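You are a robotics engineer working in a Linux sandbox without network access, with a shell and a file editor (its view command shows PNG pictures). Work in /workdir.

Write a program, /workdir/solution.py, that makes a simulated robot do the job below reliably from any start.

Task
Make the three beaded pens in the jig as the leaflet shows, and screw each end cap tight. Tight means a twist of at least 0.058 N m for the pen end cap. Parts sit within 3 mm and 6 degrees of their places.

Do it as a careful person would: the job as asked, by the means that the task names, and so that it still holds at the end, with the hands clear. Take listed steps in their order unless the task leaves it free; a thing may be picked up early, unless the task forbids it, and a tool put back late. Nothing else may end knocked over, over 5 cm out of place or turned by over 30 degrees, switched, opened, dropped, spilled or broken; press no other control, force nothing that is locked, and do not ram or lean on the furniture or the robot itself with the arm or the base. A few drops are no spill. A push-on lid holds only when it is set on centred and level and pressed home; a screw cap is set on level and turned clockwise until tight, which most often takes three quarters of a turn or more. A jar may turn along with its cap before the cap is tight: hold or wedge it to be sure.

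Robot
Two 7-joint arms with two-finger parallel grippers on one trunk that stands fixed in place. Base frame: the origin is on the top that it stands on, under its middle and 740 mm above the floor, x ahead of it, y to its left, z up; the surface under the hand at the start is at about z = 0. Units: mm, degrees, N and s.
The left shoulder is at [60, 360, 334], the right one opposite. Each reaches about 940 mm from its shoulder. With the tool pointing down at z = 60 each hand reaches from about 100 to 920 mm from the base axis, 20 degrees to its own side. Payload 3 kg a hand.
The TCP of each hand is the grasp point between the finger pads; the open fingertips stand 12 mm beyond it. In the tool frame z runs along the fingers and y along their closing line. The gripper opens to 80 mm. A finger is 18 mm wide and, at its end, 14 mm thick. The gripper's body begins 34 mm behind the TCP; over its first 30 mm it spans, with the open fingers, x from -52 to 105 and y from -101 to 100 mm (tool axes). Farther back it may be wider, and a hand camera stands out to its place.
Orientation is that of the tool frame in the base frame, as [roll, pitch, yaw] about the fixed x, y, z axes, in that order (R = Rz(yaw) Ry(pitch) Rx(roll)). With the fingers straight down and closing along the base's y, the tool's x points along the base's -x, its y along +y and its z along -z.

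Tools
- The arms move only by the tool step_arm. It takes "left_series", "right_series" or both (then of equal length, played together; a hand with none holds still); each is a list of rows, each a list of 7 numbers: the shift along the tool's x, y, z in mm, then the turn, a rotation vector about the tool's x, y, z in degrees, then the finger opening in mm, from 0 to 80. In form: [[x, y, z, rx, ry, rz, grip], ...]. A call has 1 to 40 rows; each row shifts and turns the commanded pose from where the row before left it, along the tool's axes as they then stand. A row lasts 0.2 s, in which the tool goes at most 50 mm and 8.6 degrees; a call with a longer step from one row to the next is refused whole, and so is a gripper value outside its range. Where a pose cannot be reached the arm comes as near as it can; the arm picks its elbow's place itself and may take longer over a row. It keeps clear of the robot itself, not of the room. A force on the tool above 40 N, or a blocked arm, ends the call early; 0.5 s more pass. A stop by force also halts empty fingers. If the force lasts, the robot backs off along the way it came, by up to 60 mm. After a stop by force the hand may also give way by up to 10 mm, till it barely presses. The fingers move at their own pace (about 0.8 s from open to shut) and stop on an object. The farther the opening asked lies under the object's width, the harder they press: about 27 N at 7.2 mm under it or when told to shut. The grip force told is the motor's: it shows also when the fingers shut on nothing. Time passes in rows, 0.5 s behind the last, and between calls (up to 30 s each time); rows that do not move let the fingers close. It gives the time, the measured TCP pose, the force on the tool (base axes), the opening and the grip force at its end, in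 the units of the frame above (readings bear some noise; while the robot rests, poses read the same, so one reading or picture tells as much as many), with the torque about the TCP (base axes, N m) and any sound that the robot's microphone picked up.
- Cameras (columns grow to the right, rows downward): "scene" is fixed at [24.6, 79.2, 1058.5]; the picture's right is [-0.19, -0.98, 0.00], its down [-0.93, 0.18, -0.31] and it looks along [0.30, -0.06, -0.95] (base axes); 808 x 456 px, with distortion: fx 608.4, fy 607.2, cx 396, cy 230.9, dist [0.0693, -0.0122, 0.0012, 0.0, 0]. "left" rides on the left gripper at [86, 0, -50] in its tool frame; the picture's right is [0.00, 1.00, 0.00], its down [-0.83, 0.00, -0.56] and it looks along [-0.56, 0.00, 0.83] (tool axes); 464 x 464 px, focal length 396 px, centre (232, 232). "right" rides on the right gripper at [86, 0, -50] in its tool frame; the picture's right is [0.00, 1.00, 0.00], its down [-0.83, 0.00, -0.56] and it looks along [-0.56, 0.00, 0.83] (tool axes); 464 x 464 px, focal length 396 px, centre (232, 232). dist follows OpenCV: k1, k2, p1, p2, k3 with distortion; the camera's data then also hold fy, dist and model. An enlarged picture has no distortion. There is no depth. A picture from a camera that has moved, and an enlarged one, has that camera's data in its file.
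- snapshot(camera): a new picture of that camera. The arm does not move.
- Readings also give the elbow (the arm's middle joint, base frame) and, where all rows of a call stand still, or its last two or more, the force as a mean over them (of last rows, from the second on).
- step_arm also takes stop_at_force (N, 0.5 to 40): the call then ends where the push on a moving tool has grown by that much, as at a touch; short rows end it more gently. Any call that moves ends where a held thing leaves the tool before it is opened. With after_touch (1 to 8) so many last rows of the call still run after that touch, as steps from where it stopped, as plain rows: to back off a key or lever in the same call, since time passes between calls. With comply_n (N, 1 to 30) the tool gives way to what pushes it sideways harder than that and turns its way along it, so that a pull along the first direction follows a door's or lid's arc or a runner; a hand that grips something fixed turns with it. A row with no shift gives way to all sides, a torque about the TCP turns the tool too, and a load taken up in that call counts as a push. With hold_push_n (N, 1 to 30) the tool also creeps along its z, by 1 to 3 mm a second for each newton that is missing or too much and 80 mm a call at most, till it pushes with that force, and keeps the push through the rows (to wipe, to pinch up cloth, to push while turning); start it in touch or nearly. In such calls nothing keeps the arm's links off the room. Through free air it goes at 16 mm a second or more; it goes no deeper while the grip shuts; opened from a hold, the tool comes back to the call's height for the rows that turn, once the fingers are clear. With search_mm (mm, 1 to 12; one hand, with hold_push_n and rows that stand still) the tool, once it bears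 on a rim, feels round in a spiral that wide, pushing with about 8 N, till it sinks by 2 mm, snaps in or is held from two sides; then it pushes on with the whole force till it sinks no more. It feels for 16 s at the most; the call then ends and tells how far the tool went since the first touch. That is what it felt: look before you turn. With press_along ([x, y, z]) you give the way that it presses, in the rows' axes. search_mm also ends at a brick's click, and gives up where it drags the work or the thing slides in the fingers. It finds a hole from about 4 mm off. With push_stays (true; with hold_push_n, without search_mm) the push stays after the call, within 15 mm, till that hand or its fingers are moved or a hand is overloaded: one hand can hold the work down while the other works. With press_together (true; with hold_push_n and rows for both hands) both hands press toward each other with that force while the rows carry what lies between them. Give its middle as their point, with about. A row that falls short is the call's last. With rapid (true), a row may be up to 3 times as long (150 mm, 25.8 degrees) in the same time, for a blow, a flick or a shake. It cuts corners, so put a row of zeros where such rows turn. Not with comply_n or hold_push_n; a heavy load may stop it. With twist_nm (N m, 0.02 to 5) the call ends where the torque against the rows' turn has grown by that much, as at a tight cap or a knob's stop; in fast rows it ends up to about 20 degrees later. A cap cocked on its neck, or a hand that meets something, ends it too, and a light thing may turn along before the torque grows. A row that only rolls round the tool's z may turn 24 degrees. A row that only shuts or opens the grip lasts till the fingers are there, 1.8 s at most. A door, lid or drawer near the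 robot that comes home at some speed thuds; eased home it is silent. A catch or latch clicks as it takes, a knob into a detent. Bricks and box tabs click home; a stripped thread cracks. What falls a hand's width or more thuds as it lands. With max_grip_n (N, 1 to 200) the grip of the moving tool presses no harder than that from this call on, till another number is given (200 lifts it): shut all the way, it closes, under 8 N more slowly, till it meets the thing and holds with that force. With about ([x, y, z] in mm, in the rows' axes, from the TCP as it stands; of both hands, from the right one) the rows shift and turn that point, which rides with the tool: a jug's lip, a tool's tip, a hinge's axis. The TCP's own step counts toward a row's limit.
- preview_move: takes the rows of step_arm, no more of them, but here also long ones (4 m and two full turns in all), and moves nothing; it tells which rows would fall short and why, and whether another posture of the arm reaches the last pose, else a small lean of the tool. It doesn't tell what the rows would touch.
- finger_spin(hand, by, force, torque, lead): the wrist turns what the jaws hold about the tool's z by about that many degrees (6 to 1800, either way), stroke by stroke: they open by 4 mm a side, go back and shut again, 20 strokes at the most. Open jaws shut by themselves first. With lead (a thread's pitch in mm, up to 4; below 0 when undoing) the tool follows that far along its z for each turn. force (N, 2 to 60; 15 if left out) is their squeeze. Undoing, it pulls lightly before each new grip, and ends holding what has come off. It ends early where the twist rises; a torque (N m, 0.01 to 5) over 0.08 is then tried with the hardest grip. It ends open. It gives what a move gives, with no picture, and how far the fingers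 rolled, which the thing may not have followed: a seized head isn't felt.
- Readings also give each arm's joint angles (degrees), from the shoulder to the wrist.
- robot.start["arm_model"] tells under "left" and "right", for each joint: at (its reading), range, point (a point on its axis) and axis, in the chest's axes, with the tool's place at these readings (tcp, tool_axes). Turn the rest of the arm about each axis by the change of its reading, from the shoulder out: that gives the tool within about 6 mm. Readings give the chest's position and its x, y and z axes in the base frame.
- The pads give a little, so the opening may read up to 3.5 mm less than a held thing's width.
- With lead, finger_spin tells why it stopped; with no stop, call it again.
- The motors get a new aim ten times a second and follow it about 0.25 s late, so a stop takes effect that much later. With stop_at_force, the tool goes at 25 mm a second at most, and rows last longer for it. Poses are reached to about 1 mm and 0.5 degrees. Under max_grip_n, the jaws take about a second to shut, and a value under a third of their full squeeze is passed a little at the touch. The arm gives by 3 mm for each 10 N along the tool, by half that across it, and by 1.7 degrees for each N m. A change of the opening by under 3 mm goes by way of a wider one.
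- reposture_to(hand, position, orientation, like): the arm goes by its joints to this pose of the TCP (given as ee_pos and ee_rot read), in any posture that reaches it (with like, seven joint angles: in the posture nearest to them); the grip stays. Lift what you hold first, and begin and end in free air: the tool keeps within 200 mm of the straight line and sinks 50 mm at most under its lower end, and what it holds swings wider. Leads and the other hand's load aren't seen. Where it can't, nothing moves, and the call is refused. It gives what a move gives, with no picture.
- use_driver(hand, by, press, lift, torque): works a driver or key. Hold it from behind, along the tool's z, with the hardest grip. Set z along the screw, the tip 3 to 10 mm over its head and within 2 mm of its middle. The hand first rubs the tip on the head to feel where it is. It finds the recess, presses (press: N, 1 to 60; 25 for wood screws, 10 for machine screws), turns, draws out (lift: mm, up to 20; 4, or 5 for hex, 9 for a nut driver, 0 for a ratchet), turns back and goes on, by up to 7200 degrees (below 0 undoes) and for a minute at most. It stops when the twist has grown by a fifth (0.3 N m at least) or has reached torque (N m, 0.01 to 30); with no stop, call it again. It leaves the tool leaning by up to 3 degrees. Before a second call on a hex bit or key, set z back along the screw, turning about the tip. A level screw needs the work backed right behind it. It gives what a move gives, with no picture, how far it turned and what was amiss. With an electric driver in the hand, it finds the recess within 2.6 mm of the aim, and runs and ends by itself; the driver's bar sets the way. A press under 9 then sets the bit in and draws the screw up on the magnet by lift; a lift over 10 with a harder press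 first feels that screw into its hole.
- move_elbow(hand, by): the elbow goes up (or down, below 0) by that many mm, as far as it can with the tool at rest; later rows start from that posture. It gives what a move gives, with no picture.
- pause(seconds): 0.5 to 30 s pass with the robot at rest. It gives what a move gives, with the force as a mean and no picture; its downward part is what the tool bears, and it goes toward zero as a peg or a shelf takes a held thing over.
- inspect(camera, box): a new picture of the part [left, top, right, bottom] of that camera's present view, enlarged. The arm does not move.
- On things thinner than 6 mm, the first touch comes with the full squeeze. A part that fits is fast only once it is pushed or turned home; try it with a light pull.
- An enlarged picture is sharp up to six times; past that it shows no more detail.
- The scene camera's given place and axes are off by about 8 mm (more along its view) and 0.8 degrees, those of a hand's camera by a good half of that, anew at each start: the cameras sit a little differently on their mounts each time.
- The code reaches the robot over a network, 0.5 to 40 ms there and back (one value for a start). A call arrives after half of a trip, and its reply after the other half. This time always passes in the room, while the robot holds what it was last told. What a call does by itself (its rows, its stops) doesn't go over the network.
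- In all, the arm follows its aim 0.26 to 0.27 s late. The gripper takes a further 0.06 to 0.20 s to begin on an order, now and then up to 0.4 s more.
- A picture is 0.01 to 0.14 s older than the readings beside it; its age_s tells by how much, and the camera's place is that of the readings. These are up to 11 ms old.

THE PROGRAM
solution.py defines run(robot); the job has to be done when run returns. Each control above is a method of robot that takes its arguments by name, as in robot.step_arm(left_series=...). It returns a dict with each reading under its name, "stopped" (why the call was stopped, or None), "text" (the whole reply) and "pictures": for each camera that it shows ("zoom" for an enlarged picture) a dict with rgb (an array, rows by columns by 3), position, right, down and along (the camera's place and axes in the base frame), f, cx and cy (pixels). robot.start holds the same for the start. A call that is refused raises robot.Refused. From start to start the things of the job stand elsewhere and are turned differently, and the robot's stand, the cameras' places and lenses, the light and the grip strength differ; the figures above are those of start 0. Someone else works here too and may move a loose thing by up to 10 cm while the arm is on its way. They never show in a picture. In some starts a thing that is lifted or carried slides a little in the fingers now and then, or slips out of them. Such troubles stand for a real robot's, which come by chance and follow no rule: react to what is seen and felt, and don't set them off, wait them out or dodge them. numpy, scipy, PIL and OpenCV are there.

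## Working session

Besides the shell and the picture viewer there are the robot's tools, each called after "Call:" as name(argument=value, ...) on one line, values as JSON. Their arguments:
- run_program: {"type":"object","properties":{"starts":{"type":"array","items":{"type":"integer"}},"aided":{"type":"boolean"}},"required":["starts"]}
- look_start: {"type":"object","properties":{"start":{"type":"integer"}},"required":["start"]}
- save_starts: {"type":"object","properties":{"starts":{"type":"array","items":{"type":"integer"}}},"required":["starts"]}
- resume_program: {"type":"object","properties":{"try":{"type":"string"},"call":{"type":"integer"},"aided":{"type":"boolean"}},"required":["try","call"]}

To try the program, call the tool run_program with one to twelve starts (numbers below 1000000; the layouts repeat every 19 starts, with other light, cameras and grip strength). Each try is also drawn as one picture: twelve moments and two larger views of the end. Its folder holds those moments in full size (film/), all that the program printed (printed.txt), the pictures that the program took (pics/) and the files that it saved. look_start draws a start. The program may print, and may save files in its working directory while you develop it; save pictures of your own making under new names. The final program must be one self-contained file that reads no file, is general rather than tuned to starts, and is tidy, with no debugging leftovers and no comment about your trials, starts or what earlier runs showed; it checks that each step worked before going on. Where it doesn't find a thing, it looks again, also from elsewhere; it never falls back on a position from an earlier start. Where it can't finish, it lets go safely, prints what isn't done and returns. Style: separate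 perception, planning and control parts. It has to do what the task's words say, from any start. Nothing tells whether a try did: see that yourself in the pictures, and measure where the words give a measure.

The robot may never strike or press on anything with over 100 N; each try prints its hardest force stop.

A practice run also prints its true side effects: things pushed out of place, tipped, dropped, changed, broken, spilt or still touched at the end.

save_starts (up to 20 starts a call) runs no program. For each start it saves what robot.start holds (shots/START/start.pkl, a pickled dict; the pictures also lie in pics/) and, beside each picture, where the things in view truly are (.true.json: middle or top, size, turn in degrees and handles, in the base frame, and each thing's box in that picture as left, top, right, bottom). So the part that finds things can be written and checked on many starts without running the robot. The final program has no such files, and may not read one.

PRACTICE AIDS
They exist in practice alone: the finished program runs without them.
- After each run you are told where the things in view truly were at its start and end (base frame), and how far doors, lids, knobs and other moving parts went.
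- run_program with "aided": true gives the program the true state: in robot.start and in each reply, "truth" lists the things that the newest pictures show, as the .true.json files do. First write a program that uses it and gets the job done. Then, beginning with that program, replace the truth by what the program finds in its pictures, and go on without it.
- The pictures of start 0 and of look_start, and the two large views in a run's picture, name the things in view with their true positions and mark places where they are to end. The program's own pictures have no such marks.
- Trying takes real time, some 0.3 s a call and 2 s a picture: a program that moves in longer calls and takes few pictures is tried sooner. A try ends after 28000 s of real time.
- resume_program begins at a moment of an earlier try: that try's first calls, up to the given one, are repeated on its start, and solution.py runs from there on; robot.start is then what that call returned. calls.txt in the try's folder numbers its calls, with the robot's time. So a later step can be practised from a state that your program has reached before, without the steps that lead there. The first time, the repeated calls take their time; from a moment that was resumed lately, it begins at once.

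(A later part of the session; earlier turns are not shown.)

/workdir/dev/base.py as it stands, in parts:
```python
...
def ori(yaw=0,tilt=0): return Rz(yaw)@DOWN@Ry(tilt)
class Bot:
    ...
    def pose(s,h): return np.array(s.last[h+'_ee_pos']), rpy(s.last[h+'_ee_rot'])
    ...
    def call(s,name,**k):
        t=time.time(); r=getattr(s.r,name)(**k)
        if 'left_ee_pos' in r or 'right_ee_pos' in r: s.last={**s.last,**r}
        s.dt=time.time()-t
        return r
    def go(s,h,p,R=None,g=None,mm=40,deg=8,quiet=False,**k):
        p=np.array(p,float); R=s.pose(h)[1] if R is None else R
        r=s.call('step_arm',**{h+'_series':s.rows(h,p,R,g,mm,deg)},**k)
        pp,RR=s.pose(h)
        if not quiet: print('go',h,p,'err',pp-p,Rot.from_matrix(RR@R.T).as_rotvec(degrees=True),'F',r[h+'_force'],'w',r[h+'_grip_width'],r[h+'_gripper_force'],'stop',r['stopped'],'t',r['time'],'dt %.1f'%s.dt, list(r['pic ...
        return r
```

View /workdir/runs/004_start3/film.png

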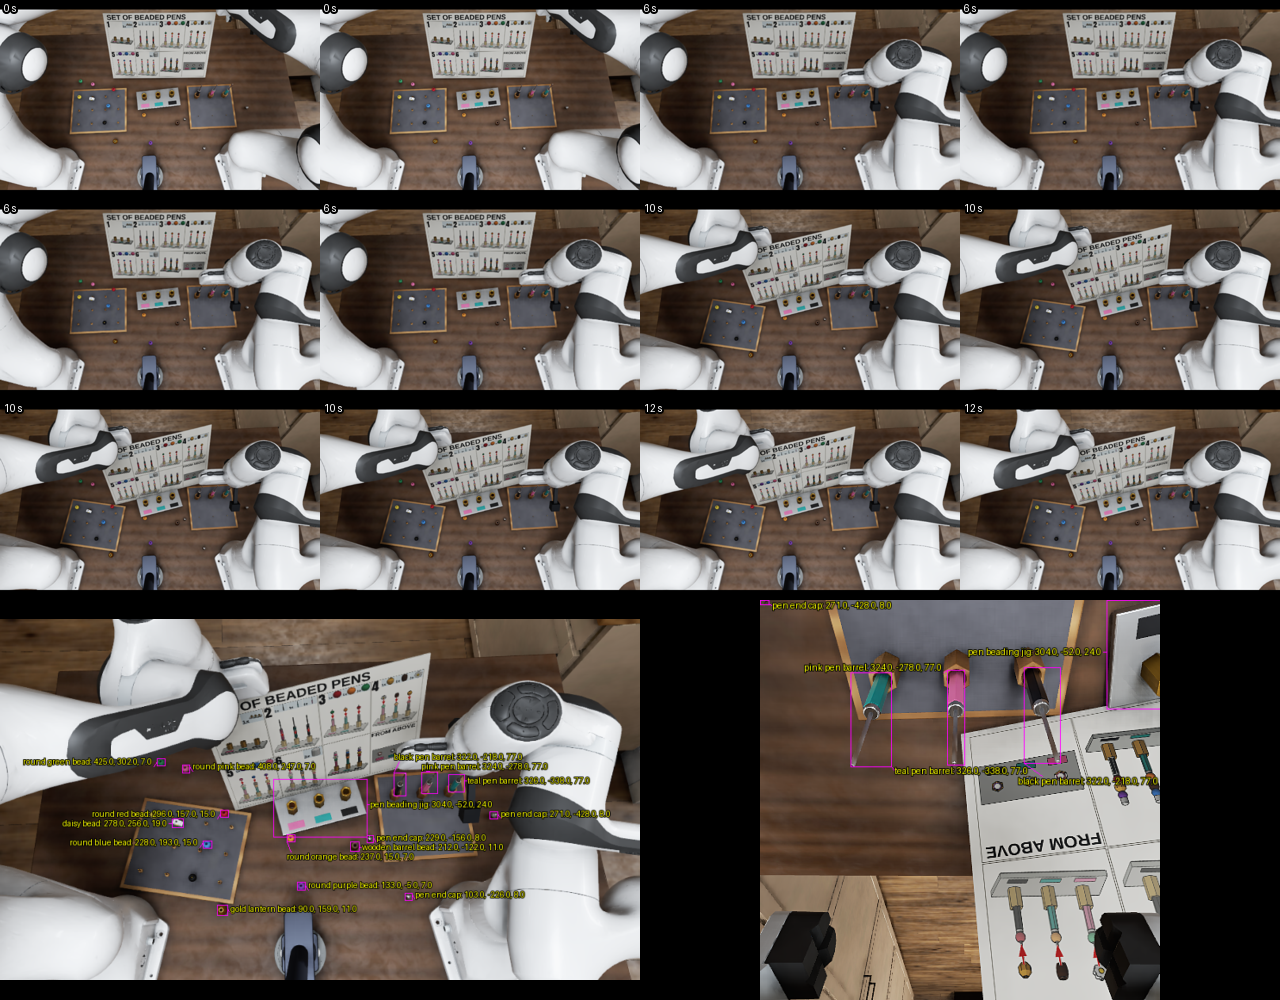

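```bash
cd /workdir; cat > dev/kin.py <<'EOF'
class Kin:
    def __init__(s, m, chest):
        s.at=np.radians(m['at']); s.lim=np.radians(m['range']); s.pt=np.array(m['point'])+chest; s.ax=np.array(m['axis']); s.ax/=np.linalg.norm(s.ax,axis=1)[:,None]
        s.tcp=np.array(m['tcp'])+chest; s.R0=np.array(m['tool_axes']).T
        s.K=[np.array([[0,-a[2],a[1]],[a[2],0,-a[0]],[-a[1],a[0],0]]) for a in s.ax]
    def fk(s,q):
        R=np.eye(3);t=np.zeros(3);P=[];A=[]
        for i in range(7):
            P.append(R@s.pt[i]+t);A.append(R@s.ax[i])
            d=q[i]-s.at[i];Ri=np.eye(3)+np.sin(d)*s.K[i]+(1-np.cos(d))*s.K[i]@s.K[i]
            t=t+R@(s.pt[i]-Ri@s.pt[i]);R=R@Ri
        return R@s.tcp+t,R@s.R0,np.array(P),np.array(A)
    def ik(s,p,R,q,it=60):
        q=np.array(q,float)
        for _ in range(it):
            pp,RR,P,A=s.fk(q)
            e=np.r_[p-pp,200*Rot.from_matrix(R@RR.T).as_rotvec()]
            if np.linalg.norm(e)<0.2: return q,0.
            J=np.vstack([np.cross(A,pp-P).T,200*A.T])
            dq=J.T@np.linalg.solve(J@J.T+100*np.eye(6),e)
            hit=((q<=s.lim[:,0]+1e-6)&(dq<0))|((q>=s.lim[:,1]-1e-6)&(dq>0))
            if hit.any():
                J[:,hit]=0; dq=J.T@np.linalg.solve(J@J.T+100*np.eye(6),e)
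            dq*=min(1,0.3/np.abs(dq).max())
            q=np.clip(q+dq,s.lim[:,0],s.lim[:,1])
        return q,np.linalg.norm(e)
EOF
cat > dev/e2.py <<'EOF'
def run(robot):
    b=Bot(robot)
    print(robot.start['arm_model'])
    def both(pl,Rl,pr,Rr):
        for h,p,R in (('left',pl,Rl),('right',pr,Rr)):
            if p is not None: b.go(h,p,R)
    pl=b.pose('left')[0]; pr=b.pose('right')[0]
    both([pl[0],pl[1],380],ori(),[pr[0],pr[1],380],ori())
    both([400,380,380],ori(),[400,-380,380],ori())
    def prev(h,p,R):
        p0,R0=b.pose(h)
        row=[*(R0.T@(np.array(p)-p0)),*Rot.from_matrix(R0.T@R).as_rotvec(degrees=True),80]
        r=b.call('preview_move',**{h+'_series':[[float(v) for v in row]]})
        print('prev',h,p,'%.1f'%b.dt,{k:v for k,v in r.items() if k not in('truth',)})
    for p in ([350,-360,14],[320,-360,14],[280,-360,14],[240,-360,14],[200,-360,14],[103,-226,14],[133,-5,14],[213,395,14],[207,469,14],[189,296,14]):
        prev('right',p,ori())
    for p in ([103,-226,14],[126,-254,14],[192,-374,14],[191,-281,14]):
        for yaw in (0,-90,-45,90): prev('left',p,ori(yaw))
    for t in (20,40,60):
        prev('right',[200,-360,14],ori(0,t))
    r=b.call('reposture_to',hand='left',position=[300,620,330],orientation=[180,0,180+45]); print(r['text'])
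    r=b.call('reposture_to',hand='right',position=[330,-60,250],orientation=[180,0,180+45]); print(r['text'])
    b.call('snapshot',camera='scene')
    b.call('snapshot',camera='right')
    b.go('right',[300,-60,110],ori(45))
    b.call('snapshot',camera='right')
    b.call('snapshot',camera='scene')
    b.go('right',[300,-60,110],ori(45),g=17)
    b.go('right',[300,-60,110],ori(45),g=17)
    b.call('snapshot',camera='right')
    b.call('inspect',camera='right',box=[132,300,332,464])
    b.go('right',[300,-60,110],ori(45),g=0)
    b.call('snapshot',camera='right')
EOF
cat dev/base.py dev/kin.py dev/e2.py > solution.py
```

```text
(no output)
```

Call:
run_program(starts=[0], aided=true)

```text
start 0: the program ran to its end; ended at 14 s after 46 calls; force stops 0; side effects: none; picture: runs/005_start0/film.png
truly, at the start (base frame, mm): pen beading jig middle [335.0, 10.0, 24.0], turned -90.0 degrees; pink pen barrel middle [380.0, -225.0, 77.0], turned -90.0 degrees; round green bead middle [211.0, 199.0, 7.0], turned 166.0 degrees; daisy bead middle [447.0, 333.0, 11.0], turned -155.0 degrees; round pink bead middle [189.0, 296.0, 7.0], turned -101.0 degrees; teal pen barrel middle [380.0, -285.0, 77.0], turned -90.0 degrees; round orange bead middle [220.0, 130.0, 7.0], turned 119.0 degrees; wooden barrel bead middle [195.0, -9.0, 11.0], turned 16.0 degrees; round blue bead middle [344.0, 284.0, 15.0], turned -63.0 degrees; black pen barrel middle [380.0, -165.0, 77.0], turned -90.0 degrees; round red bead middle [390.0, 422.0, 7.0], turned 56.0 degrees; gold lantern bead middle [213.0, 395.0, 11.0], turned -13.0 degrees; round purple bead middle [416.0, 111.0, 7.0], turned -123.0 degrees; pen end cap middle [260.0, 2.0, 8.0], turned -157.0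 degrees; pen end cap middle [205.0, -112.0, 8.0], turned 154.0 degrees; pen end cap middle [460.0, -444.0, 8.0], turned 122.0 degrees
truly, at the end (base frame, mm): pen beading jig middle [335.0, 10.0, 24.0], turned -90.0 degrees; round green bead middle [211.0, 199.0, 7.0], turned 166.0 degrees; daisy bead middle [447.0, 333.0, 11.0], turned -155.0 degrees; round pink bead middle [189.0, 296.0, 7.0], turned -101.0 degrees; teal pen barrel middle [380.0, -285.0, 77.0], turned -90.0 degrees; round orange bead middle [220.0, 130.0, 7.0], turned 119.0 degrees; wooden barrel bead middle [195.0, -9.0, 11.0], turned 16.0 degrees; round blue bead middle [344.0, 284.0, 15.0], turned -63.0 degrees; round red bead middle [390.0, 422.0, 7.0], turned 56.0 degrees; gold lantern bead middle [213.0, 395.0, 11.0], turned -13.0 degrees; round purple bead middle [416.0, 111.0, 7.0], turned -123.0 degrees; pen end cap middle [260.0, 2.0, 8.0], turned -157.0 degrees; pen barrel board middle [335.0, -225.0, 19.0], turned -90.0 degrees; beaded pen leaflet middle [571.0, -14.0, 133.0], turned -89.0 degrees; round black bead middle [275.0, 237.0, 20.0], turned -90.0 degrees; bead peg board middle [335.0, 265.0, 13.0], turned -90.0 degrees
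ped': None, 'text': "right hand would fall short: row 1 (row 1: the arm would meet the robot's body; short by 13.0 mm and 1.0 degrees; no clear posture reaches the last pose from here; it does with the tool turned by [-8.0, 11.0, 7.0] degrees about the base axes)", 'right hand would fall short': "row 1 (row 1: the arm would meet the robot's body; short by 13.0 mm and 1.0 degrees; no clear posture reaches the last pose from here; it does with the tool turned by [-8.0, 11.0, 7.0] degrees about the base axes)", 'pictures': {}}
prev right [200, -360, 14] 0.1 {'stopped': None, 'text': 'every row is in reach', 'every row is in reach': '', 'pictures': {}}
time: 7.0
left_ee_pos: [300.1, 620.1, 330.2]
left_ee_rot: [179.9, 0.0, -135.0]
left_force: [-0.7, 0.1, 0.9]
left_moment: [0.01, 0.04, 0.01]
left_grip_width: 80.0
left_gripper_force: 0.0
left_joint angles: [-22.9, -37.6, -22.4, 151.8, -15.0, 64.5, 10.6]
left_elbow: [-76.6, 340.0, 630.4]
right_ee_pos: [402.3, -378.9, 381.3]
right_ee_rot: [180.0, 0.0, 180.0]
right_force: [-0.4, 0.8, 0.3]
right_moment: [0.02, 0.01, 0.02]
right_grip_width: 80.2
right_gripper_force: 0.0
right_joint angles: [0.1, -39.2, -2.7, 147.5, -1.8, 71.6, -1.5]
right_elbow: [-74.2, -366.8, 629.0]
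chest position: [-0.2, 0.0, 334.0]
chest axes: [[1.0, 0.0003, 0.0], [-0.0003, 1.0, 0.0], [0.0, 0.0, 1.0]]
time: 8.7
left_ee_pos: [299.9, 620.0, 329.8]
left_ee_rot: [-179.9, -0.1, -134.9]
left_force: [1.7, 0.1, 0.2]
left_moment: [-0.03, -0.04, 0.04]
left_grip_width: 80.0
left_gripper_force: 0.0
left_joint angles: [-22.9, -37.6, -22.5, 151.8, -14.9, 64.5, 10.5]
left_elbow: [-73.3, 337.5, 629.2]
right_ee_pos: [329.5, -59.5, 249.7]
right_ee_rot: [-179.7, 0.0, -135.2]
right_force: [0.5, 0.7, 0.0]
right_moment: [0.02, 0.01, -0.01]
right_grip_width: 80.2
right_gripper_force: 0.1
right_joint angles: [27.4, -19.5, 21.2, 151.4, 9.1, 47.2, -3.5]
right_elbow: [14.5, -350.2, 658.8]
chest position: [-0.2, 0.1, 334.0]
chest axes: [[1.0, 0.0001, 0.0], [-0.0001, 1.0, 0.0], [0.0, 0.0, 1.0]]
go right [300. -60. 110.] err [ 1.   0.3 -0.5] [-0.    0.28  0.2 ] F [0.4, 0.1, -0.7] w 80.2 0.0 stop None t 10.1 dt 0.9 []
go right [300. -60. 110.] err [-0.6 -0.7  0.2] [ 0.   0.  -0.1] F [-0.2, 0.2, 0.1] w 17.4 0.1 stop None t 11.4 dt 0.9 []
go right [300. -60. 110.] err [0.5 0.2 0.5] [-0.07 -0.07 -0.1 ] F [0.6, -0.2, 0.4] w 17.4 0.0 stop None t 12.2 dt 0.5 []
go right [300. -60. 110.] err [-0.5  0.2  0.2] [-0.07 -0.07 -0.1 ] F [-0.5, 0.8, 0.2] w 0.2 20.2 stop None t 13.5 dt 0.6 []
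```

```bash
cd /workdir; d=$(ls -d runs/* | tail -1); cat $d/printed.txt | cut -c1-700; ls $d/pics
```

```text
{'left': {'at': [12.34, -14.01, 8.19, 131.34, 2.23, 62.55, 19.26], 'range': [[-164.0, 164.0], [-99.0, 99.0], [-164.0, 164.0], [6.0, 174.0], [-164.0, 164.0], [-33.0, 179.0], [-209.0, 119.0]], 'point': [[60.0, 360.0, 0.0], [60.0, 360.0, 0.0], [-14.7, 376.3, 306.6], [60.2, 347.9, 326.4], [416.7, 220.0, 222.5], [416.7, 220.0, 222.5], [499.7, 190.9, 115.5]], 'axis': [[0.0, 0.0, -1.0], [0.2136, 0.9769, 0.0], [0.2365, -0.0517, -0.9703], [0.3465, 0.9374, 0.0345], [-0.8377, 0.2927, 0.461], [0.3299, 0.944, 0.0], [0.0, 0.0, 1.0]], 'slides': [False, False, False, False, False, False, False], 'tcp': [499.7, 190.9, 15.5], 'tool_axes': [[-1.0, 0.0, 0.0], [0.0, 1.0, 0.0], [0.0, 0.0, -1.0]]}, 'right': {'at':
go left [499.9 190.8 380. ] err [-0.1  0.4  0.8] [-0. -0.  0.] F [0.1, -0.1, 0.0] w 80.0 0.0 stop None t 0.8 dt 0.7 []
go right [ 569.2 -283.4  380. ] err [-1.8  0.2 -0.1] [-0.  -0.1 -0. ] F [0.8, 1.0, -0.3] w 80.2 0.0 stop None t 1.6 dt 0.5 []
go left [400. 380. 380.] err [ 0.1 -1.4 -0.8] [-0.2 -0.1 -0. ] F [-0.5, 0.1, 0.2] w 80.0 0.0 stop None t 3.3 dt 1.0 []
go right [ 400. -380.  380.] err [2.  0.7 1.2] [ 0.1 -0.2  0. ] F [-0.4, 0.5, -0.9] w 80.2 0.0 stop None t 4.9 dt 0.8 []
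prev right [350, -360, 14] 0.1 {'stopped': None, 'text': 'every row is in reach', 'every row is in reach': '', 'pictures': {}}
prev right [320, -360, 14] 0.3 {'stopped': None, 'text': 'every row is in reach', 'every row is in reach': '', 'pictures': {}}
prev right [280, -360, 14] 0.3 {'stopped': None, 'text': "right hand would fall short: row 1 (row 1: the arm would meet the robot's body; short by 167.0 mm and 0.0 degrees; another posture of the arm reaches the last pose)", 'right hand would fall short': "row 1 (row 1: the arm would meet the robot's body; short by 167.0 mm and 0.0 degrees; another posture of the arm reaches the last pose)", 'pictures': {}}
prev right [240, -360, 14] 0.3 {'stopped': None, 'text': "right hand would fall short: row 1 (row 1: the arm would meet the robot's body; short by 202.0 mm and 0.0 degrees; no clear posture reaches the last pose from here; it does with the tool turned by [-21.0, 21.0, 0.0] degrees about the base axes)", 'right hand would fall short': "row 1 (row 1: the arm would meet the robot's body; short by 202.0 mm and 0.0 degrees; no clear posture reaches the last pose from here; it does with the tool turned by [-21.0, 21.0, 0.0] degrees about the base axes)", 'pictures': {}}
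prev right [200, -360, 14] 0.4 {'stopped': None, 'text': "right hand would fall short: row 1 (row 1: the arm would meet the robot's body; short by 229.0 mm and 0.0 degrees; no clear posture reaches the last pose from here)", 'right hand would fall short': "row 1 (row 1: the arm would meet the robot's body; short by 229.0 mm and 0.0 degrees; no clear posture reaches the last pose from here)", 'pictures': {}}
prev right [103, -226, 14] 0.3 {'stopped': None, 'text': "right hand would fall short: row 1 (row 1: the arm would meet the robot's body; short by 307.0 mm and 0.0 degrees; no clear posture reaches the last pose from here)", 'right hand would fall short': "row 1 (row 1: the arm would meet the robot's body; short by 307.0 mm and 0.0 degrees; no clear posture reaches the last pose from here)", 'pictures': {}}
prev right [133, -5, 14] 0.4 {'stopped': None, 'text': "right hand would fall short: row 1 (row 1: the arm would meet the robot's body; short by 91.0 mm and 0.0 degrees; no clear posture reaches the last pose from here; it does with the tool turned by [-11.0, 11.0, 0.0] degrees about the base axes)", 'right hand would fall short': "row 1 (row 1: the arm would meet the robot's body; short by 91.0 mm and 0.0 degrees; no clear posture reaches the last pose from here; it does with the tool turned by [-11.0, 11.0, 0.0] degrees about the base axes)", 'pictures': {}}
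prev right [213, 395, 14] 1.0 {'stopped': None, 'text': "right hand would fall short: row 1 (row 1: the arm would meet the robot's body; short by 138.0 mm and 0.0 degrees; no clear posture reaches the last pose from here)", 'right hand would fall short': "row 1 (row 1: the arm would meet the robot's body; short by 138.0 mm and 0.0 degrees; no clear posture reaches the last pose from here)", 'pictures': {}}
prev right [207, 469, 14] 0.7 {'stopped': None, 'text': "right hand would fall short: row 1 (row 1: the arm would meet the robot's body; short by 200.0 mm and 0.0 degrees; no clear posture reaches the last pose from here)", 'right hand would fall short': "row 1 (row 1: the arm would meet the robot's body; short by 200.0 mm and 0.0 degrees; no clear posture reaches the last pose from here)", 'pictures': {}}
prev right [189, 296, 14] 0.6 {'stopped': None, 'text': "right hand would fall short: row 1 (row 1: the arm would meet the robot's body; short by 53.0 mm and 0.0 degrees; no clear posture reaches the last pose from here)", 'right hand would fall short': "row 1 (row 1: the arm would meet the robot's body; short by 53.0 mm and 0.0 degrees; no clear posture reaches the last pose from here)", 'pictures': {}}
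prev left [103, -226, 14] 0.5 {'stopped': None, 'text': "left hand would fall short: row 1 (row 1: the arm would meet the robot's body; short by 68.0 mm and 0.0 degrees; no clear posture reaches the last pose from here)", 'left hand would fall short': "row 1 (row 1: the arm would meet the robot's body; short by 68.0 mm and 0.0 degrees; no clear posture reaches the last pose from here)", 'pictures': {}}
prev left [103, -226, 14] 0.7 {'stopped': None, 'text': "left hand would fall short: row 1 (row 1: the arm would meet the robot's body; short by 17.0 mm and 2.0 degrees; no clear posture reaches the last pose from here; it does with the tool turned by [-30.0, 0.0, 0.0] degrees about the base axes)", 'left hand would fall short': "row 1 (row 1: the arm would meet the robot's body; short by 17.0 mm and 2.0 degrees; no clear posture reaches the last pose from here; it does with the tool turned by [-30.0, 0.0, 0.0] degrees about the base axes)", 'pictures': {}}
prev left [103, -226, 14] 0.7 {'stopped': None, 'text': "left hand would fall short: row 1 (row 1: the arm would meet the robot's body; short by 67.0 mm and 4.0 degrees; no clear posture reaches the last pose from here)", 'left hand would fall short': "row 1 (row 1: the arm would meet the robot's body; short by 67.0 mm and 4.0 degrees; no clear posture reaches the last pose from here)", 'pictures': {}}
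prev left [103, -226, 14] 0.7 {'stopped': None, 'text': "left hand would fall short: row 1 (row 1: the arm would meet the robot's body; short by 131.0 mm and 15.0 degrees; no clear posture reaches the last pose from here)", 'left hand would fall short': "row 1 (row 1: the arm would meet the robot's body; short by 131.0 mm and 15.0 degrees; no clear posture reaches the last pose from here)", 'pictures': {}}
prev left [126, -254, 14] 0.7 {'stopped': None, 'text': "left hand would fall short: row 1 (row 1: the arm would meet the robot's body; short by 77.0 mm and 0.0 degrees; no clear posture reaches the last pose from here)", 'left hand would fall short': "row 1 (row 1: the arm would meet the robot's body; short by 77.0 mm and 0.0 degrees; no clear posture reaches the last pose from here)", 'pictures': {}}
prev left [126, -254, 14] 0.7 {'stopped': None, 'text': "left hand would fall short: row 1 (row 1: the arm would meet the robot's body; short by 33.0 mm and 4.0 degrees; no clear posture reaches the last pose from here)", 'left hand would fall short': "row 1 (row 1: the arm would meet the robot's body; short by 33.0 mm and 4.0 degrees; no clear posture reaches the last pose from here)", 'pictures': {}}
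prev left [126, -254, 14] 0.7 {'stopped': None, 'text': "left hand would fall short: row 1 (row 1: the arm would meet the robot's body; short by 90.0 mm and 5.0 degrees; no clear posture reaches the last pose from here)", 'left hand would fall short': "row 1 (row 1: the arm would meet the robot's body; short by 90.0 mm and 5.0 degrees; no clear posture reaches the last pose from here)", 'pictures': {}}
prev left [126, -254, 14] 0.7 {'stopped': None, 'text': "left hand would fall short: row 1 (row 1: the arm would meet the robot's body; short by 134.0 mm and 15.0 degrees; no clear posture reaches the last pose from here)", 'left hand would fall short': "row 1 (row 1: the arm would meet the robot's body; short by 134.0 mm and 15.0 degrees; no clear posture reaches the last pose from here)", 'pictures': {}}
prev left [192, -374, 14] 0.6 {'stopped': None, 'text': "left hand would fall short: row 1 (row 1: the arm would meet the robot's body; short by 129.0 mm and 0.0 degrees; no clear posture reaches the last pose from here)", 'left hand would fall short': "row 1 (row 1: the arm would meet the robot's body; short by 129.0 mm and 0.0 degrees; no clear posture reaches the last pose from here)", 'pictures': {}}
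prev left [192, -374, 14] 0.8 {'stopped': None, 'text': "left hand would fall short: row 1 (row 1: the arm would meet the robot's body; short by 142.0 mm and 15.0 degrees; no clear posture reaches the last pose from here)", 'left hand would fall short': "row 1 (row 1: the arm would meet the robot's body; short by 142.0 mm and 15.0 degrees; no clear posture reaches the last pose from here)", 'pictures': {}}
prev left [192, -374, 14] 0.7 {'stopped': None, 'text': "left hand would fall short: row 1 (row 1: the arm would meet the robot's body; short by 142.0 mm and 8.0 degrees; no clear posture reaches the last pose from here)", 'left hand would fall short': "row 1 (row 1: the arm would meet the robot's body; short by 142.0 mm and 8.0 degrees; no clear posture reaches the last pose from here)", 'pictures': {}}
prev left [192, -374, 14] 0.5 {'stopped': None, 'text': 'left hand would fall short: row 1 (row 1: the arm would meet the other arm; short by 196.0 mm and 21.0 degrees; no clear posture reaches the last pose from here)', 'left hand would fall short': 'row 1 (row 1: the arm would meet the other arm; short by 196.0 mm and 21.0 degrees; no clear posture reaches the last pose from here)', 'pictures': {}}
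prev left [191, -281, 14] 0.6 {'stopped': None, 'text': "left hand would fall short: row 1 (row 1: the arm would meet the robot's body; short by 36.0 mm and 0.0 degrees; no clear posture reaches the last pose from here; it does with the tool turned by [-21.0, 21.0, 0.0] degrees about the base axes)", 'left hand would fall short': "row 1 (row 1: the arm would meet the robot's body; short by 36.0 mm and 0.0 degrees; no clear posture reaches the last pose from here; it does with the tool turned by [-21.0, 21.0, 0.0] degrees about the base axes)", 'pictures': {}}
prev left [191, -281, 14] 0.5 {'stopped': None, 'text': "left hand would fall short: row 1 (row 1: the arm would meet the robot's body; short by 44.0 mm and 5.0 degrees; no clear posture reaches the last pose from here)", 'left hand would fall short': "row 1 (row 1: the arm would meet the robot's body; short by 44.0 mm and 5.0 degrees; no clear posture reaches the last pose from here)", 'pictures': {}}
prev left [191, -281, 14] 0.5 {'stopped': None, 'text': "left hand would fall short: row 1 (row 1: the arm would meet the robot's body; short by 73.0 mm and 4.0 degrees; no clear posture reaches the last pose from here)", 'left hand would fall short': "row 1 (row 1: the arm would meet the robot's body; short by 73.0 mm and 4.0 degrees; no clear posture reaches the last pose from here)", 'pictures': {}}
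prev left [191, -281, 14] 0.4 {'stopped': None, 'text': "left hand would fall short: row 1 (row 1: the arm would meet the robot's body; short by 107.0 mm and 12.0 degrees; no clear posture reaches the last pose from here)", 'left hand would fall short': "row 1 (row 1: the arm would meet the robot's body; short by 107.0 mm and 12.0 degrees; no clear posture reaches the last pose from here)", 'pictures': {}}
prev right [200, -360, 14] 0.3 {'stopped': None, 'text': "right hand would fall short: row 1 (row 1: the arm would meet the robot's body; short by 182.0 mm and 9.0 degrees; no clear posture reaches the last pose from here; it does with the tool turned by [0.0, 30.0, 0.0] degrees about the base axes)", 'right hand would fall short': "row 1 (row 1: the arm would meet the robot's body; short by 182.0 mm and 9.0 degrees; no clear posture reaches the last pose from here; it does with the tool turned by [0.0, 30.0, 0.0] degrees about the base axes)", 'pictures': {}}
prev right [200, -360, 14] 0.5 {'stopped': None, 'text': "right hand would fall short: row 1 (row 1: the arm would meet the robot's body; short by 13.0 mm and 1.0 degrees; no clear posture reaches the last pose from here; it does with the tool turned by [-8.0, 11.0, 7.0] degrees about the base axes)", 'right hand would fall short': "row 1 (row 1: the arm would meet the robot's body; short by 13.0 mm and 1.0 degrees; no clear posture reaches the last pose from here; it does with the tool turned by [-8.0, 11.0, 7.0] degrees about the base axes)", 'pictures': {}}
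prev right [200, -360, 14] 0.1 {'stopped': None, 'text': 'every row is in reach', 'every row is in reach': '', 'pictures': {}}
time: 7.0
left_ee_pos: [300.1, 620.1, 330.2]
left_ee_rot: [179.9, 0.0, -135.0]
left_force: [-0.7, 0.1, 0.9]
left_moment: [0.01, 0.04, 0.01]
left_grip_width: 80.0
left_gripper_force: 0.0
left_joint angles: [-22.9, -37.6, -22.4, 151.8, -15.0, 64.5, 10.6]
left_elbow: [-76.6, 340.0, 630.4]
right_ee_pos: [402.3, -378.9, 381.3]
right_ee_rot: [180.0, 0.0, 180.0]
right_force: [-0.4, 0.8, 0.3]
right_moment: [0.02, 0.01, 0.02]
right_grip_width: 80.2
right_gripper_force: 0.0
right_joint angles: [0.1, -39.2, -2.7, 147.5, -1.8, 71.6, -1.5]
right_elbow: [-74.2, -366.8, 629.0]
chest position: [-0.2, 0.0, 334.0]
chest axes: [[1.0, 0.0003, 0.0], [-0.0003, 1.0, 0.0], [0.0, 0.0, 1.0]]
time: 8.7
left_ee_pos: [299.9, 620.0, 329.8]
left_ee_rot: [-179.9, -0.1, -134.9]
left_force: [1.7, 0.1, 0.2]
left_moment: [-0.03, -0.04, 0.04]
left_grip_width: 80.0
left_gripper_force: 0.0
left_joint angles: [-22.9, -37.6, -22.5, 151.8, -14.9, 64.5, 10.5]
left_elbow: [-73.3, 337.5, 629.2]
right_ee_pos: [329.5, -59.5, 249.7]
right_ee_rot: [-179.7, 0.0, -135.2]
right_force: [0.5, 0.7, 0.0]
right_moment: [0.02, 0.01, -0.01]
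right_grip_width: 80.2
right_gripper_force: 0.1
right_joint angles: [27.4, -19.5, 21.2, 151.4, 9.1, 47.2, -3.5]
right_elbow: [14.5, -350.2, 658.8]
chest position: [-0.2, 0.1, 334.0]
chest axes: [[1.0, 0.0001, 0.0], [-0.0001, 1.0, 0.0], [0.0, 0.0, 1.0]]
go right [300. -60. 110.] err [ 1.   0.3 -0.5] [-0.    0.28  0.2 ] F [0.4, 0.1, -0.7] w 80.2 0.0 stop None t 10.1 dt 0.9 []
go right [300. -60. 110.] err [-0.6 -0.7  0.2] [ 0.   0.  -0.1] F [-0.2, 0.2, 0.1] w 17.4 0.1 stop None t 11.4 dt 0.9 []
go right [300. -60. 110.] err [0.5 0.2 0.5] [-0.07 -0.07 -0.1 ] F [0.6, -0.2, 0.4] w 17.4 0.0 stop None t 12.2 dt 0.5 []
go right [300. -60. 110.] err [-0.5  0.2  0.2] [-0.07 -0.07 -0.1 ] F [-0.5, 0.8, 0.2] w 0.2 20.2 stop None t 13.5 dt 0.6 []
000_left.json
000_left.png
000_right.json
000_right.png
000_scene.json
000_scene.png
037_scene.json
037_scene.png
038_right.json
038_right.png
040_right.json
040_right.png
041_scene.json
041_scene.png
044_right.json
044_right.png
045_zoom.json
045_zoom.png
047_right.json
047_right.png
```

```bash
cd /workdir; cat > mont.py <<'EOF'
import sys,cv2,glob,numpy as np,os
def mont(files,out,cols=3,h=464,label=True):
    ims=[]
    for f in files:
        im=cv2.imread(f) if isinstance(f,str) else f
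        s=h/im.shape[0]; im=cv2.resize(im,(int(im.shape[1]*s),h),interpolation=cv2.INTER_AREA if s<1 else cv2.INTER_CUBIC)
        if isinstance(f,str) and label: cv2.putText(im,os.path.basename(f)[:-4],(3,14),0,0.5,(0,255,255),1)
        ims.append(im)
    rows=[np.hstack(ims[i:i+cols]) for i in range(0,len(ims),cols)]
    W=max(r.shape[1] for r in rows)
    cv2.imwrite(out,np.vstack([np.pad(r,((0,0),(0,W-r.shape[1]),(0,0))) for r in rows]))
if __name__=='__main__':
    d=sys.argv[1]
    if not os.path.isdir(d): d=sorted(glob.glob('/workdir/runs/*'))[-1] if d=='last' else glob.glob(f'/workdir/runs/{d}*')[0]
    cols=int(sys.argv[2]); h=int(sys.argv[3]); fs=[]
    for p in sys.argv[4:]: fs+=sorted(glob.glob(f'{d}/pics/{p}*.png')) or sorted(glob.glob(f'{d}/{p}*.png'))
    mont(fs,'/workdir/tmp/a.png',cols,h)
EOF
python3 mont.py last 3 464 038 040 044 045 047 041
```

```text
(no output)
```

View /workdir/tmp/a.png

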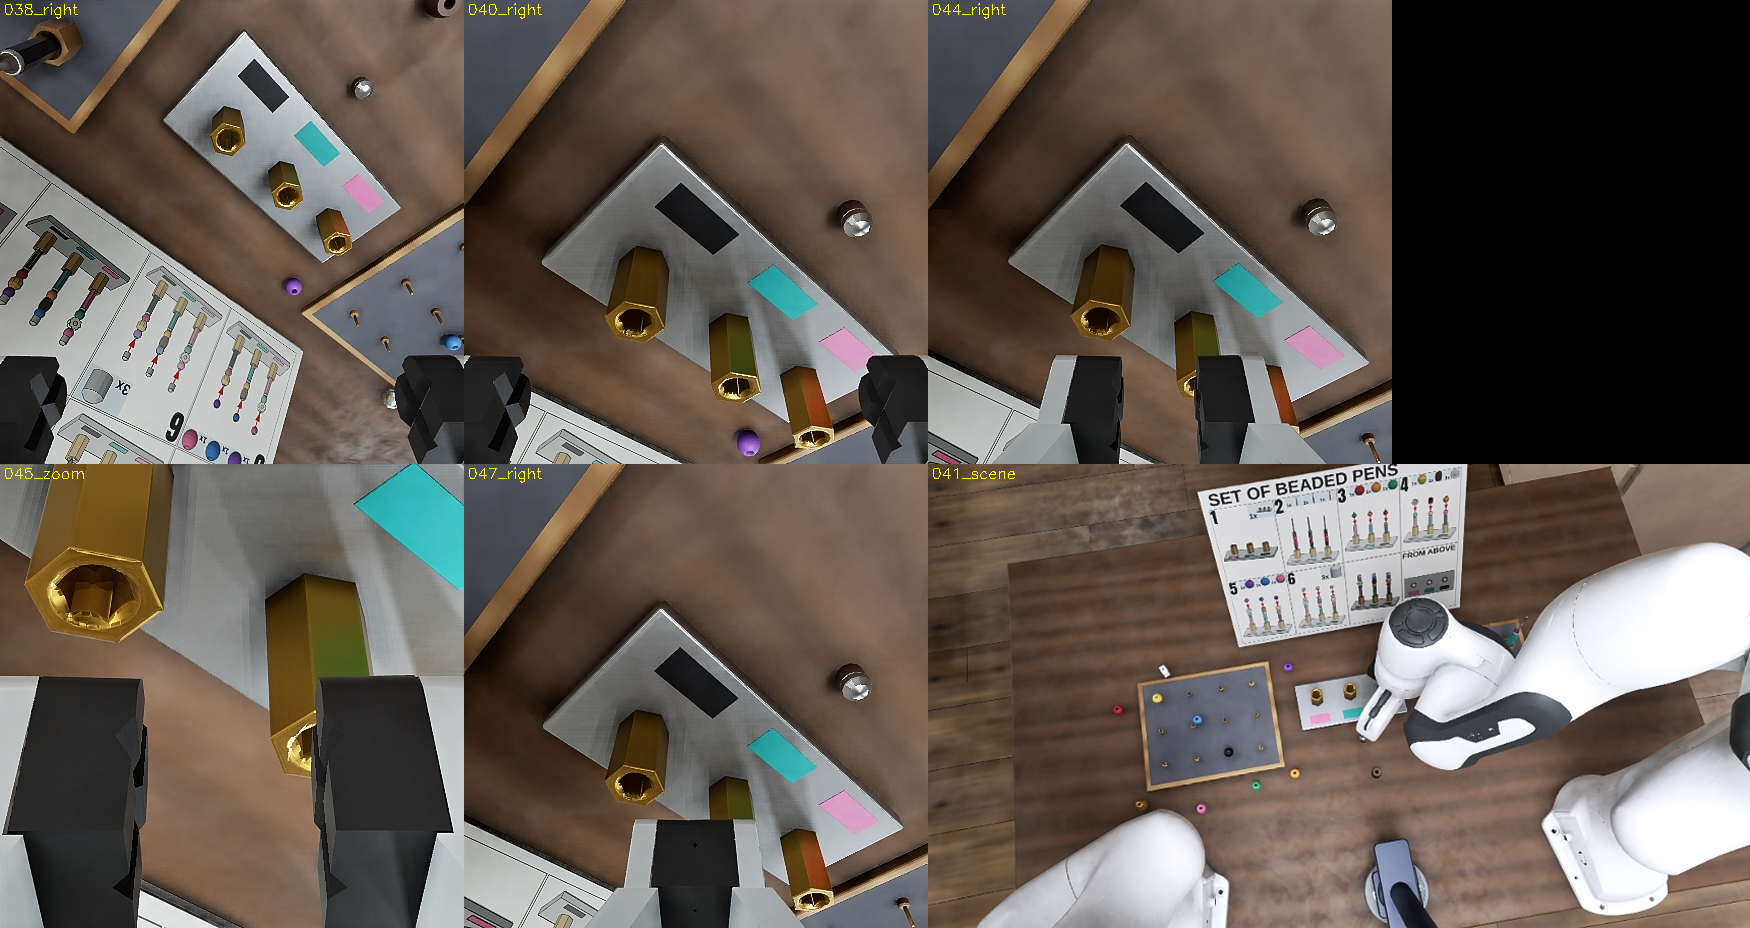

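```bash
cd /workdir; cat >> dev/base.py <<'EOF'
    def mv(s,h,p,R=None,g=None,mm=40,deg=8,rest=2,quiet=True,**k):
        p=np.array(p,float); R=s.pose(h)[1] if R is None else R
        rows=s.rows(h,p,R,g,mm,deg); rows+=[[0,0,0,0,0,0,rows[-1][6]]]*rest
        r=s.call('step_arm',**{h+'_series':rows},**k)
        pp,RR=s.pose(h)
        extra={k:v for k,v in r.items() if not k.startswith(('left_','right_','chest','truth','pictures','text','time','stopped','right joints','left joints'))}
        if not quiet or r['stopped'] or np.linalg.norm(pp-p)>1.5 or extra: print('mv',h,p,'err',pp-p,Rot.from_matrix(RR@R.T).as_rotvec(degrees=True),'F',r[h+'_force'],'w',r[h+'_grip_width'],r[h+'_gripper_force'],'stop',r['stopped'],'t',r['time'],extra)
        return r
    def look(s,h,target,R,dist,**k):
        cam=np.array([86,0,-50.]); al=np.array([-.5623,0,.8269])
        return s.mv(h,np.array(target)-R@(cam+al*dist),R,**k)
    def snap(s,h): return s.call('snapshot',camera=h)['pictures'][h]
    def zoom(s,h,c=(232,232),half=58): return s.call('inspect',camera=h,box=[int(c[0]-half),int(c[1]-half),int(c[0]+half),int(c[1]+half)])['pictures']['zoom']
    def up(s):
        for h,y in (('left',380),('right',-380)):
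            p=s.pose(h)[0]; s.mv(h,[p[0],p[1],380],ori(),rest=0); s.mv(h,[400,y,380],ori())
EOF
cat > dev/e3.py <<'EOF'
def run(robot):
    b=Bot(robot)
    b.up()
    b.mv('right',[430,-225,260],ori(),rest=0)
    for i in range(4):
        b.call('pause',seconds=0.5); print(b.last['right_ee_pos'],b.last['right_ee_rot'],b.last['left_ee_pos'])
    T=[380,-225,100]
    for yaw in (0,40,80):
        b.look('right',T,ori(yaw),230); b.snap('right')
    b.look('right',[380,-225,140],ori(80),170); b.snap('right'); b.zoom('right',half=39)
    b.mv('right',b.pose('right')[0]+[0,0,60])
    b.look('right',[380,-225,85],ori(80,-30),220); b.snap('right'); b.zoom('right',(232,282),half=78); b.zoom('right',(232,150),half=78)
    b.mv('right',b.pose('right')[0]+[0,0,100])
    b.mv('right',[380,-120,300],ori(45))
    b.look('right',[347,10,48],ori(45,25),200); b.snap('right'); b.zoom('right',half=39)
    b.mv('right',[340,-60,250],ori(0))
    b.mv('right',[400,-60,250],ori(0),g=30)
    b.mv('left',[380,300,380],ori(-90))
    b.look('left',[400,-60,290],ori(-90,-35),330); b.snap('left')
    b.mv('right',[400,-60,250],ori(90)); b.snap('left')
    b.mv('right',[400,-380,380],ori(0))
    b.mv('left',[400,300,300],ori(0))
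    b.look('left',[447,333,11],ori(0),170); b.snap('left'); b.zoom('left',half=39)
    b.look('left',[447,333,11],ori(-65),170); b.snap('left'); b.zoom('left',half=39)
    b.look('left',[390,422,7],ori(0),150); b.snap('left'); b.zoom('left',half=39)
    b.mv('left',[390,380,200],ori(-30))
    b.mv('left',[300,100,200],ori(-60))
    b.look('left',[260,2,8],ori(-90),160); b.snap('left'); b.zoom('left',half=39)
    b.look('left',[195,-9,11],ori(-90),160); b.snap('left'); b.zoom('left',half=39)
EOF
cat dev/base.py dev/kin.py dev/e3.py > solution.py
```

```text
(no output)
```

Call:
run_program(starts=[0])

```text
start 0: the program ran to its end; ended at 62 s after 54 calls; force stops 0; side effects: none; picture: runs/006_start0/film.png
truly, at the start (base frame, mm): pen beading jig middle [335.0, 10.0, 24.0], turned -90.0 degrees; pink pen barrel middle [380.0, -225.0, 77.0], turned -90.0 degrees; round green bead middle [211.0, 199.0, 7.0], turned 166.0 degrees; daisy bead middle [447.0, 333.0, 11.0], turned -155.0 degrees; round pink bead middle [189.0, 296.0, 7.0], turned -101.0 degrees; teal pen barrel middle [380.0, -285.0, 77.0], turned -90.0 degrees; round orange bead middle [220.0, 130.0, 7.0], turned 119.0 degrees; wooden barrel bead middle [195.0, -9.0, 11.0], turned 16.0 degrees; round blue bead middle [344.0, 284.0, 15.0], turned -63.0 degrees; black pen barrel middle [380.0, -165.0, 77.0], turned -90.0 degrees; round red bead middle [390.0, 422.0, 7.0], turned 56.0 degrees; gold lantern bead middle [213.0, 395.0, 11.0], turned -13.0 degrees; round purple bead middle [416.0, 111.0, 7.0], turned -123.0 degrees; pen end cap middle [260.0, 2.0, 8.0], turned -157.0 degrees; pen end cap middle [205.0, -112.0, 8.0], turned 154.0 degrees; pen end cap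 middle [460.0, -444.0, 8.0], turned 122.0 degrees
truly, at the end (base frame, mm): pen beading jig middle [335.0, 10.0, 24.0], turned -90.0 degrees; pink pen barrel middle [380.0, -225.0, 77.0], turned -90.0 degrees; daisy bead middle [447.0, 333.0, 11.0], turned -155.0 degrees; round pink bead middle [189.0, 296.0, 7.0], turned -101.0 degrees; teal pen barrel middle [380.0, -285.0, 77.0], turned -90.0 degrees; wooden barrel bead middle [195.0, -9.0, 11.0], turned 16.0 degrees; black pen barrel middle [380.0, -165.0, 77.0], turned -90.0 degrees; round purple bead middle [416.0, 111.0, 7.0], turned -123.0 degrees; pen end cap middle [260.0, 2.0, 8.0], turned -157.0 degrees; pen end cap middle [205.0, -112.0, 8.0], turned 154.0 degrees; pen end cap middle [460.0, -444.0, 8.0], turned 122.0 degrees; pen barrel board middle [335.0, -225.0, 19.0], turned -90.0 degrees; bead peg board middle [335.0, 265.0, 13.0], turned -90.0 degrees; beaded pen leaflet middle [571.0, -14.0, 133.0], turned -89.0 degrees
mv left [400. 380. 380.] err [ 0.   0.6 -2.1] [-0. -0.  0.] F [0.1, -0.5, 0.1] w 80.0 0.0 stop None t 3.5 {}
mv right [ 400. -380.  380.] err [0.4 1.  1.4] [-0.  0. -0.] F [-0.3, 0.5, -1.0] w 80.2 0.1 stop None t 6.2 {}
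mv right [ 430. -225.  260.] err [-1.2  0.  -1.6] [-0.2  0.1  0. ] F [-0.2, 1.0, 0.6] w 80.2 0.0 stop None t 7.7 {}
[429.2, -225.1, 258.3] [180.0, 0.0, -180.0] [400.2, 380.4, 377.8]
[429.2, -225.1, 258.3] [180.0, 0.0, -180.0] [400.2, 380.4, 377.8]
[429.2, -225.1, 258.3] [180.0, 0.0, -180.0] [400.1, 380.4, 377.8]
[429.2, -225.1, 258.3] [180.0, 0.0, -180.0] [400.1, 380.4, 377.8]
mv right [ 336.67 -225.    240.19] err [ 1.23 -2.   -0.49] [0. 0. 0.] F [-0.1, 0.6, 0.6] w 80.2 0.1 stop None t 13.3 {}
mv right [ 346.81 -252.85  240.19] err [-1.31  1.05  1.31] [ 0.23  0.19 -0.3 ] F [0.2, -1.0, -0.3] w 80.2 0.1 stop None t 15.3 {}
mv right [ 362.  -322.1  280.2] err [ 1.6 -0.5  2.1] [0. 0. 0.] F [-0.4, -0.6, -0.8] w 80.2 0.0 stop None t 23.7 {}
mv right [ 380. -120.  300.] err [ 2.1 -0.4 -0.7] [ 0.14  0.14 -0.1 ] F [0.1, 0.0, 0.6] w 80.2 0.0 stop None t 25.8 {}
mv right [364.52  27.52 163.75] err [-1.92 -0.12 -0.45] [ 0.01 -0.27 -0.22] F [-0.7, 0.4, -0.3] w 80.2 0.0 stop None t 28.0 {}
mv right [340. -60. 250.] err [2.2 0.7 1.9] [0.2 0.3 0.1] F [-0.4, -0.2, 0.7] w 80.2 0.1 stop None t 30.4 {}
mv left [380. 300. 380.] err [-0.5  0.2  1.6] [ 0.1 -0.1  0.2] F [-0.8, 0.1, 0.2] w 80.0 0.1 stop None t 35.1 {}
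mv left [400.   149.39 415.47] err [ 0.   -2.69 -0.07] [ 0.1   0.25 -0.27] F [0.5, -0.5, -0.1] w 80.0 0.0 stop None t 37.0 {}
mv right [ 400. -380.  380.] err [-2.4  0.8 -0.8] [ 0.3 -0.2  0.1] F [0.1, -0.1, 0.3] w 29.6 0.0 stop None t 43.8 {}
mv left [437.41 333.   101.57] err [ 0.19 -0.1   1.83] [-0.2  0.3 -0.1] F [-0.6, -0.9, -0.4] w 80.0 0.1 stop None t 49.3 {}
mv left [442.95 341.69 101.57] err [-0.85  1.01 -1.37] [ 0.22 -0.01 -0.1 ] F [0.9, 0.0, -0.7] w 80.0 0.0 stop None t 52.1 {}
mv left [390. 380. 200.] err [-1.3  0.7  0.5] [0.05 0.09 0.2 ] F [-0.4, -0.3, -0.3] w 80.0 0.0 stop None t 56.7 {}
mv left [300. 100. 200.] err [1.4 1.1 0.7] [-0.05  0.09 -0.1 ] F [0.7, 0.6, 0.1] w 80.0 0.1 stop None t 59.3 {}
```

```bash
cd /workdir; d=$(ls -d runs/* | tail -1); ls $d/pics | grep png | tr '\n' ' '; python3 mont.py last 5 380 '0[1-9]' 
```

```text
000_left.png 000_right.png 000_scene.png 013_right.png 015_right.png 018_right.png 020_right.png 021_zoom.png 024_right.png 025_zoom.png 026_zoom.png 031_right.png 032_zoom.png 039_left.png 041_left.png 047_left.png 048_zoom.png 050_left.png 051_zoom.png 054_left.png 055_zoom.png 060_left.png 061_zoom.png 063_left.png 064_zoom.png 
```

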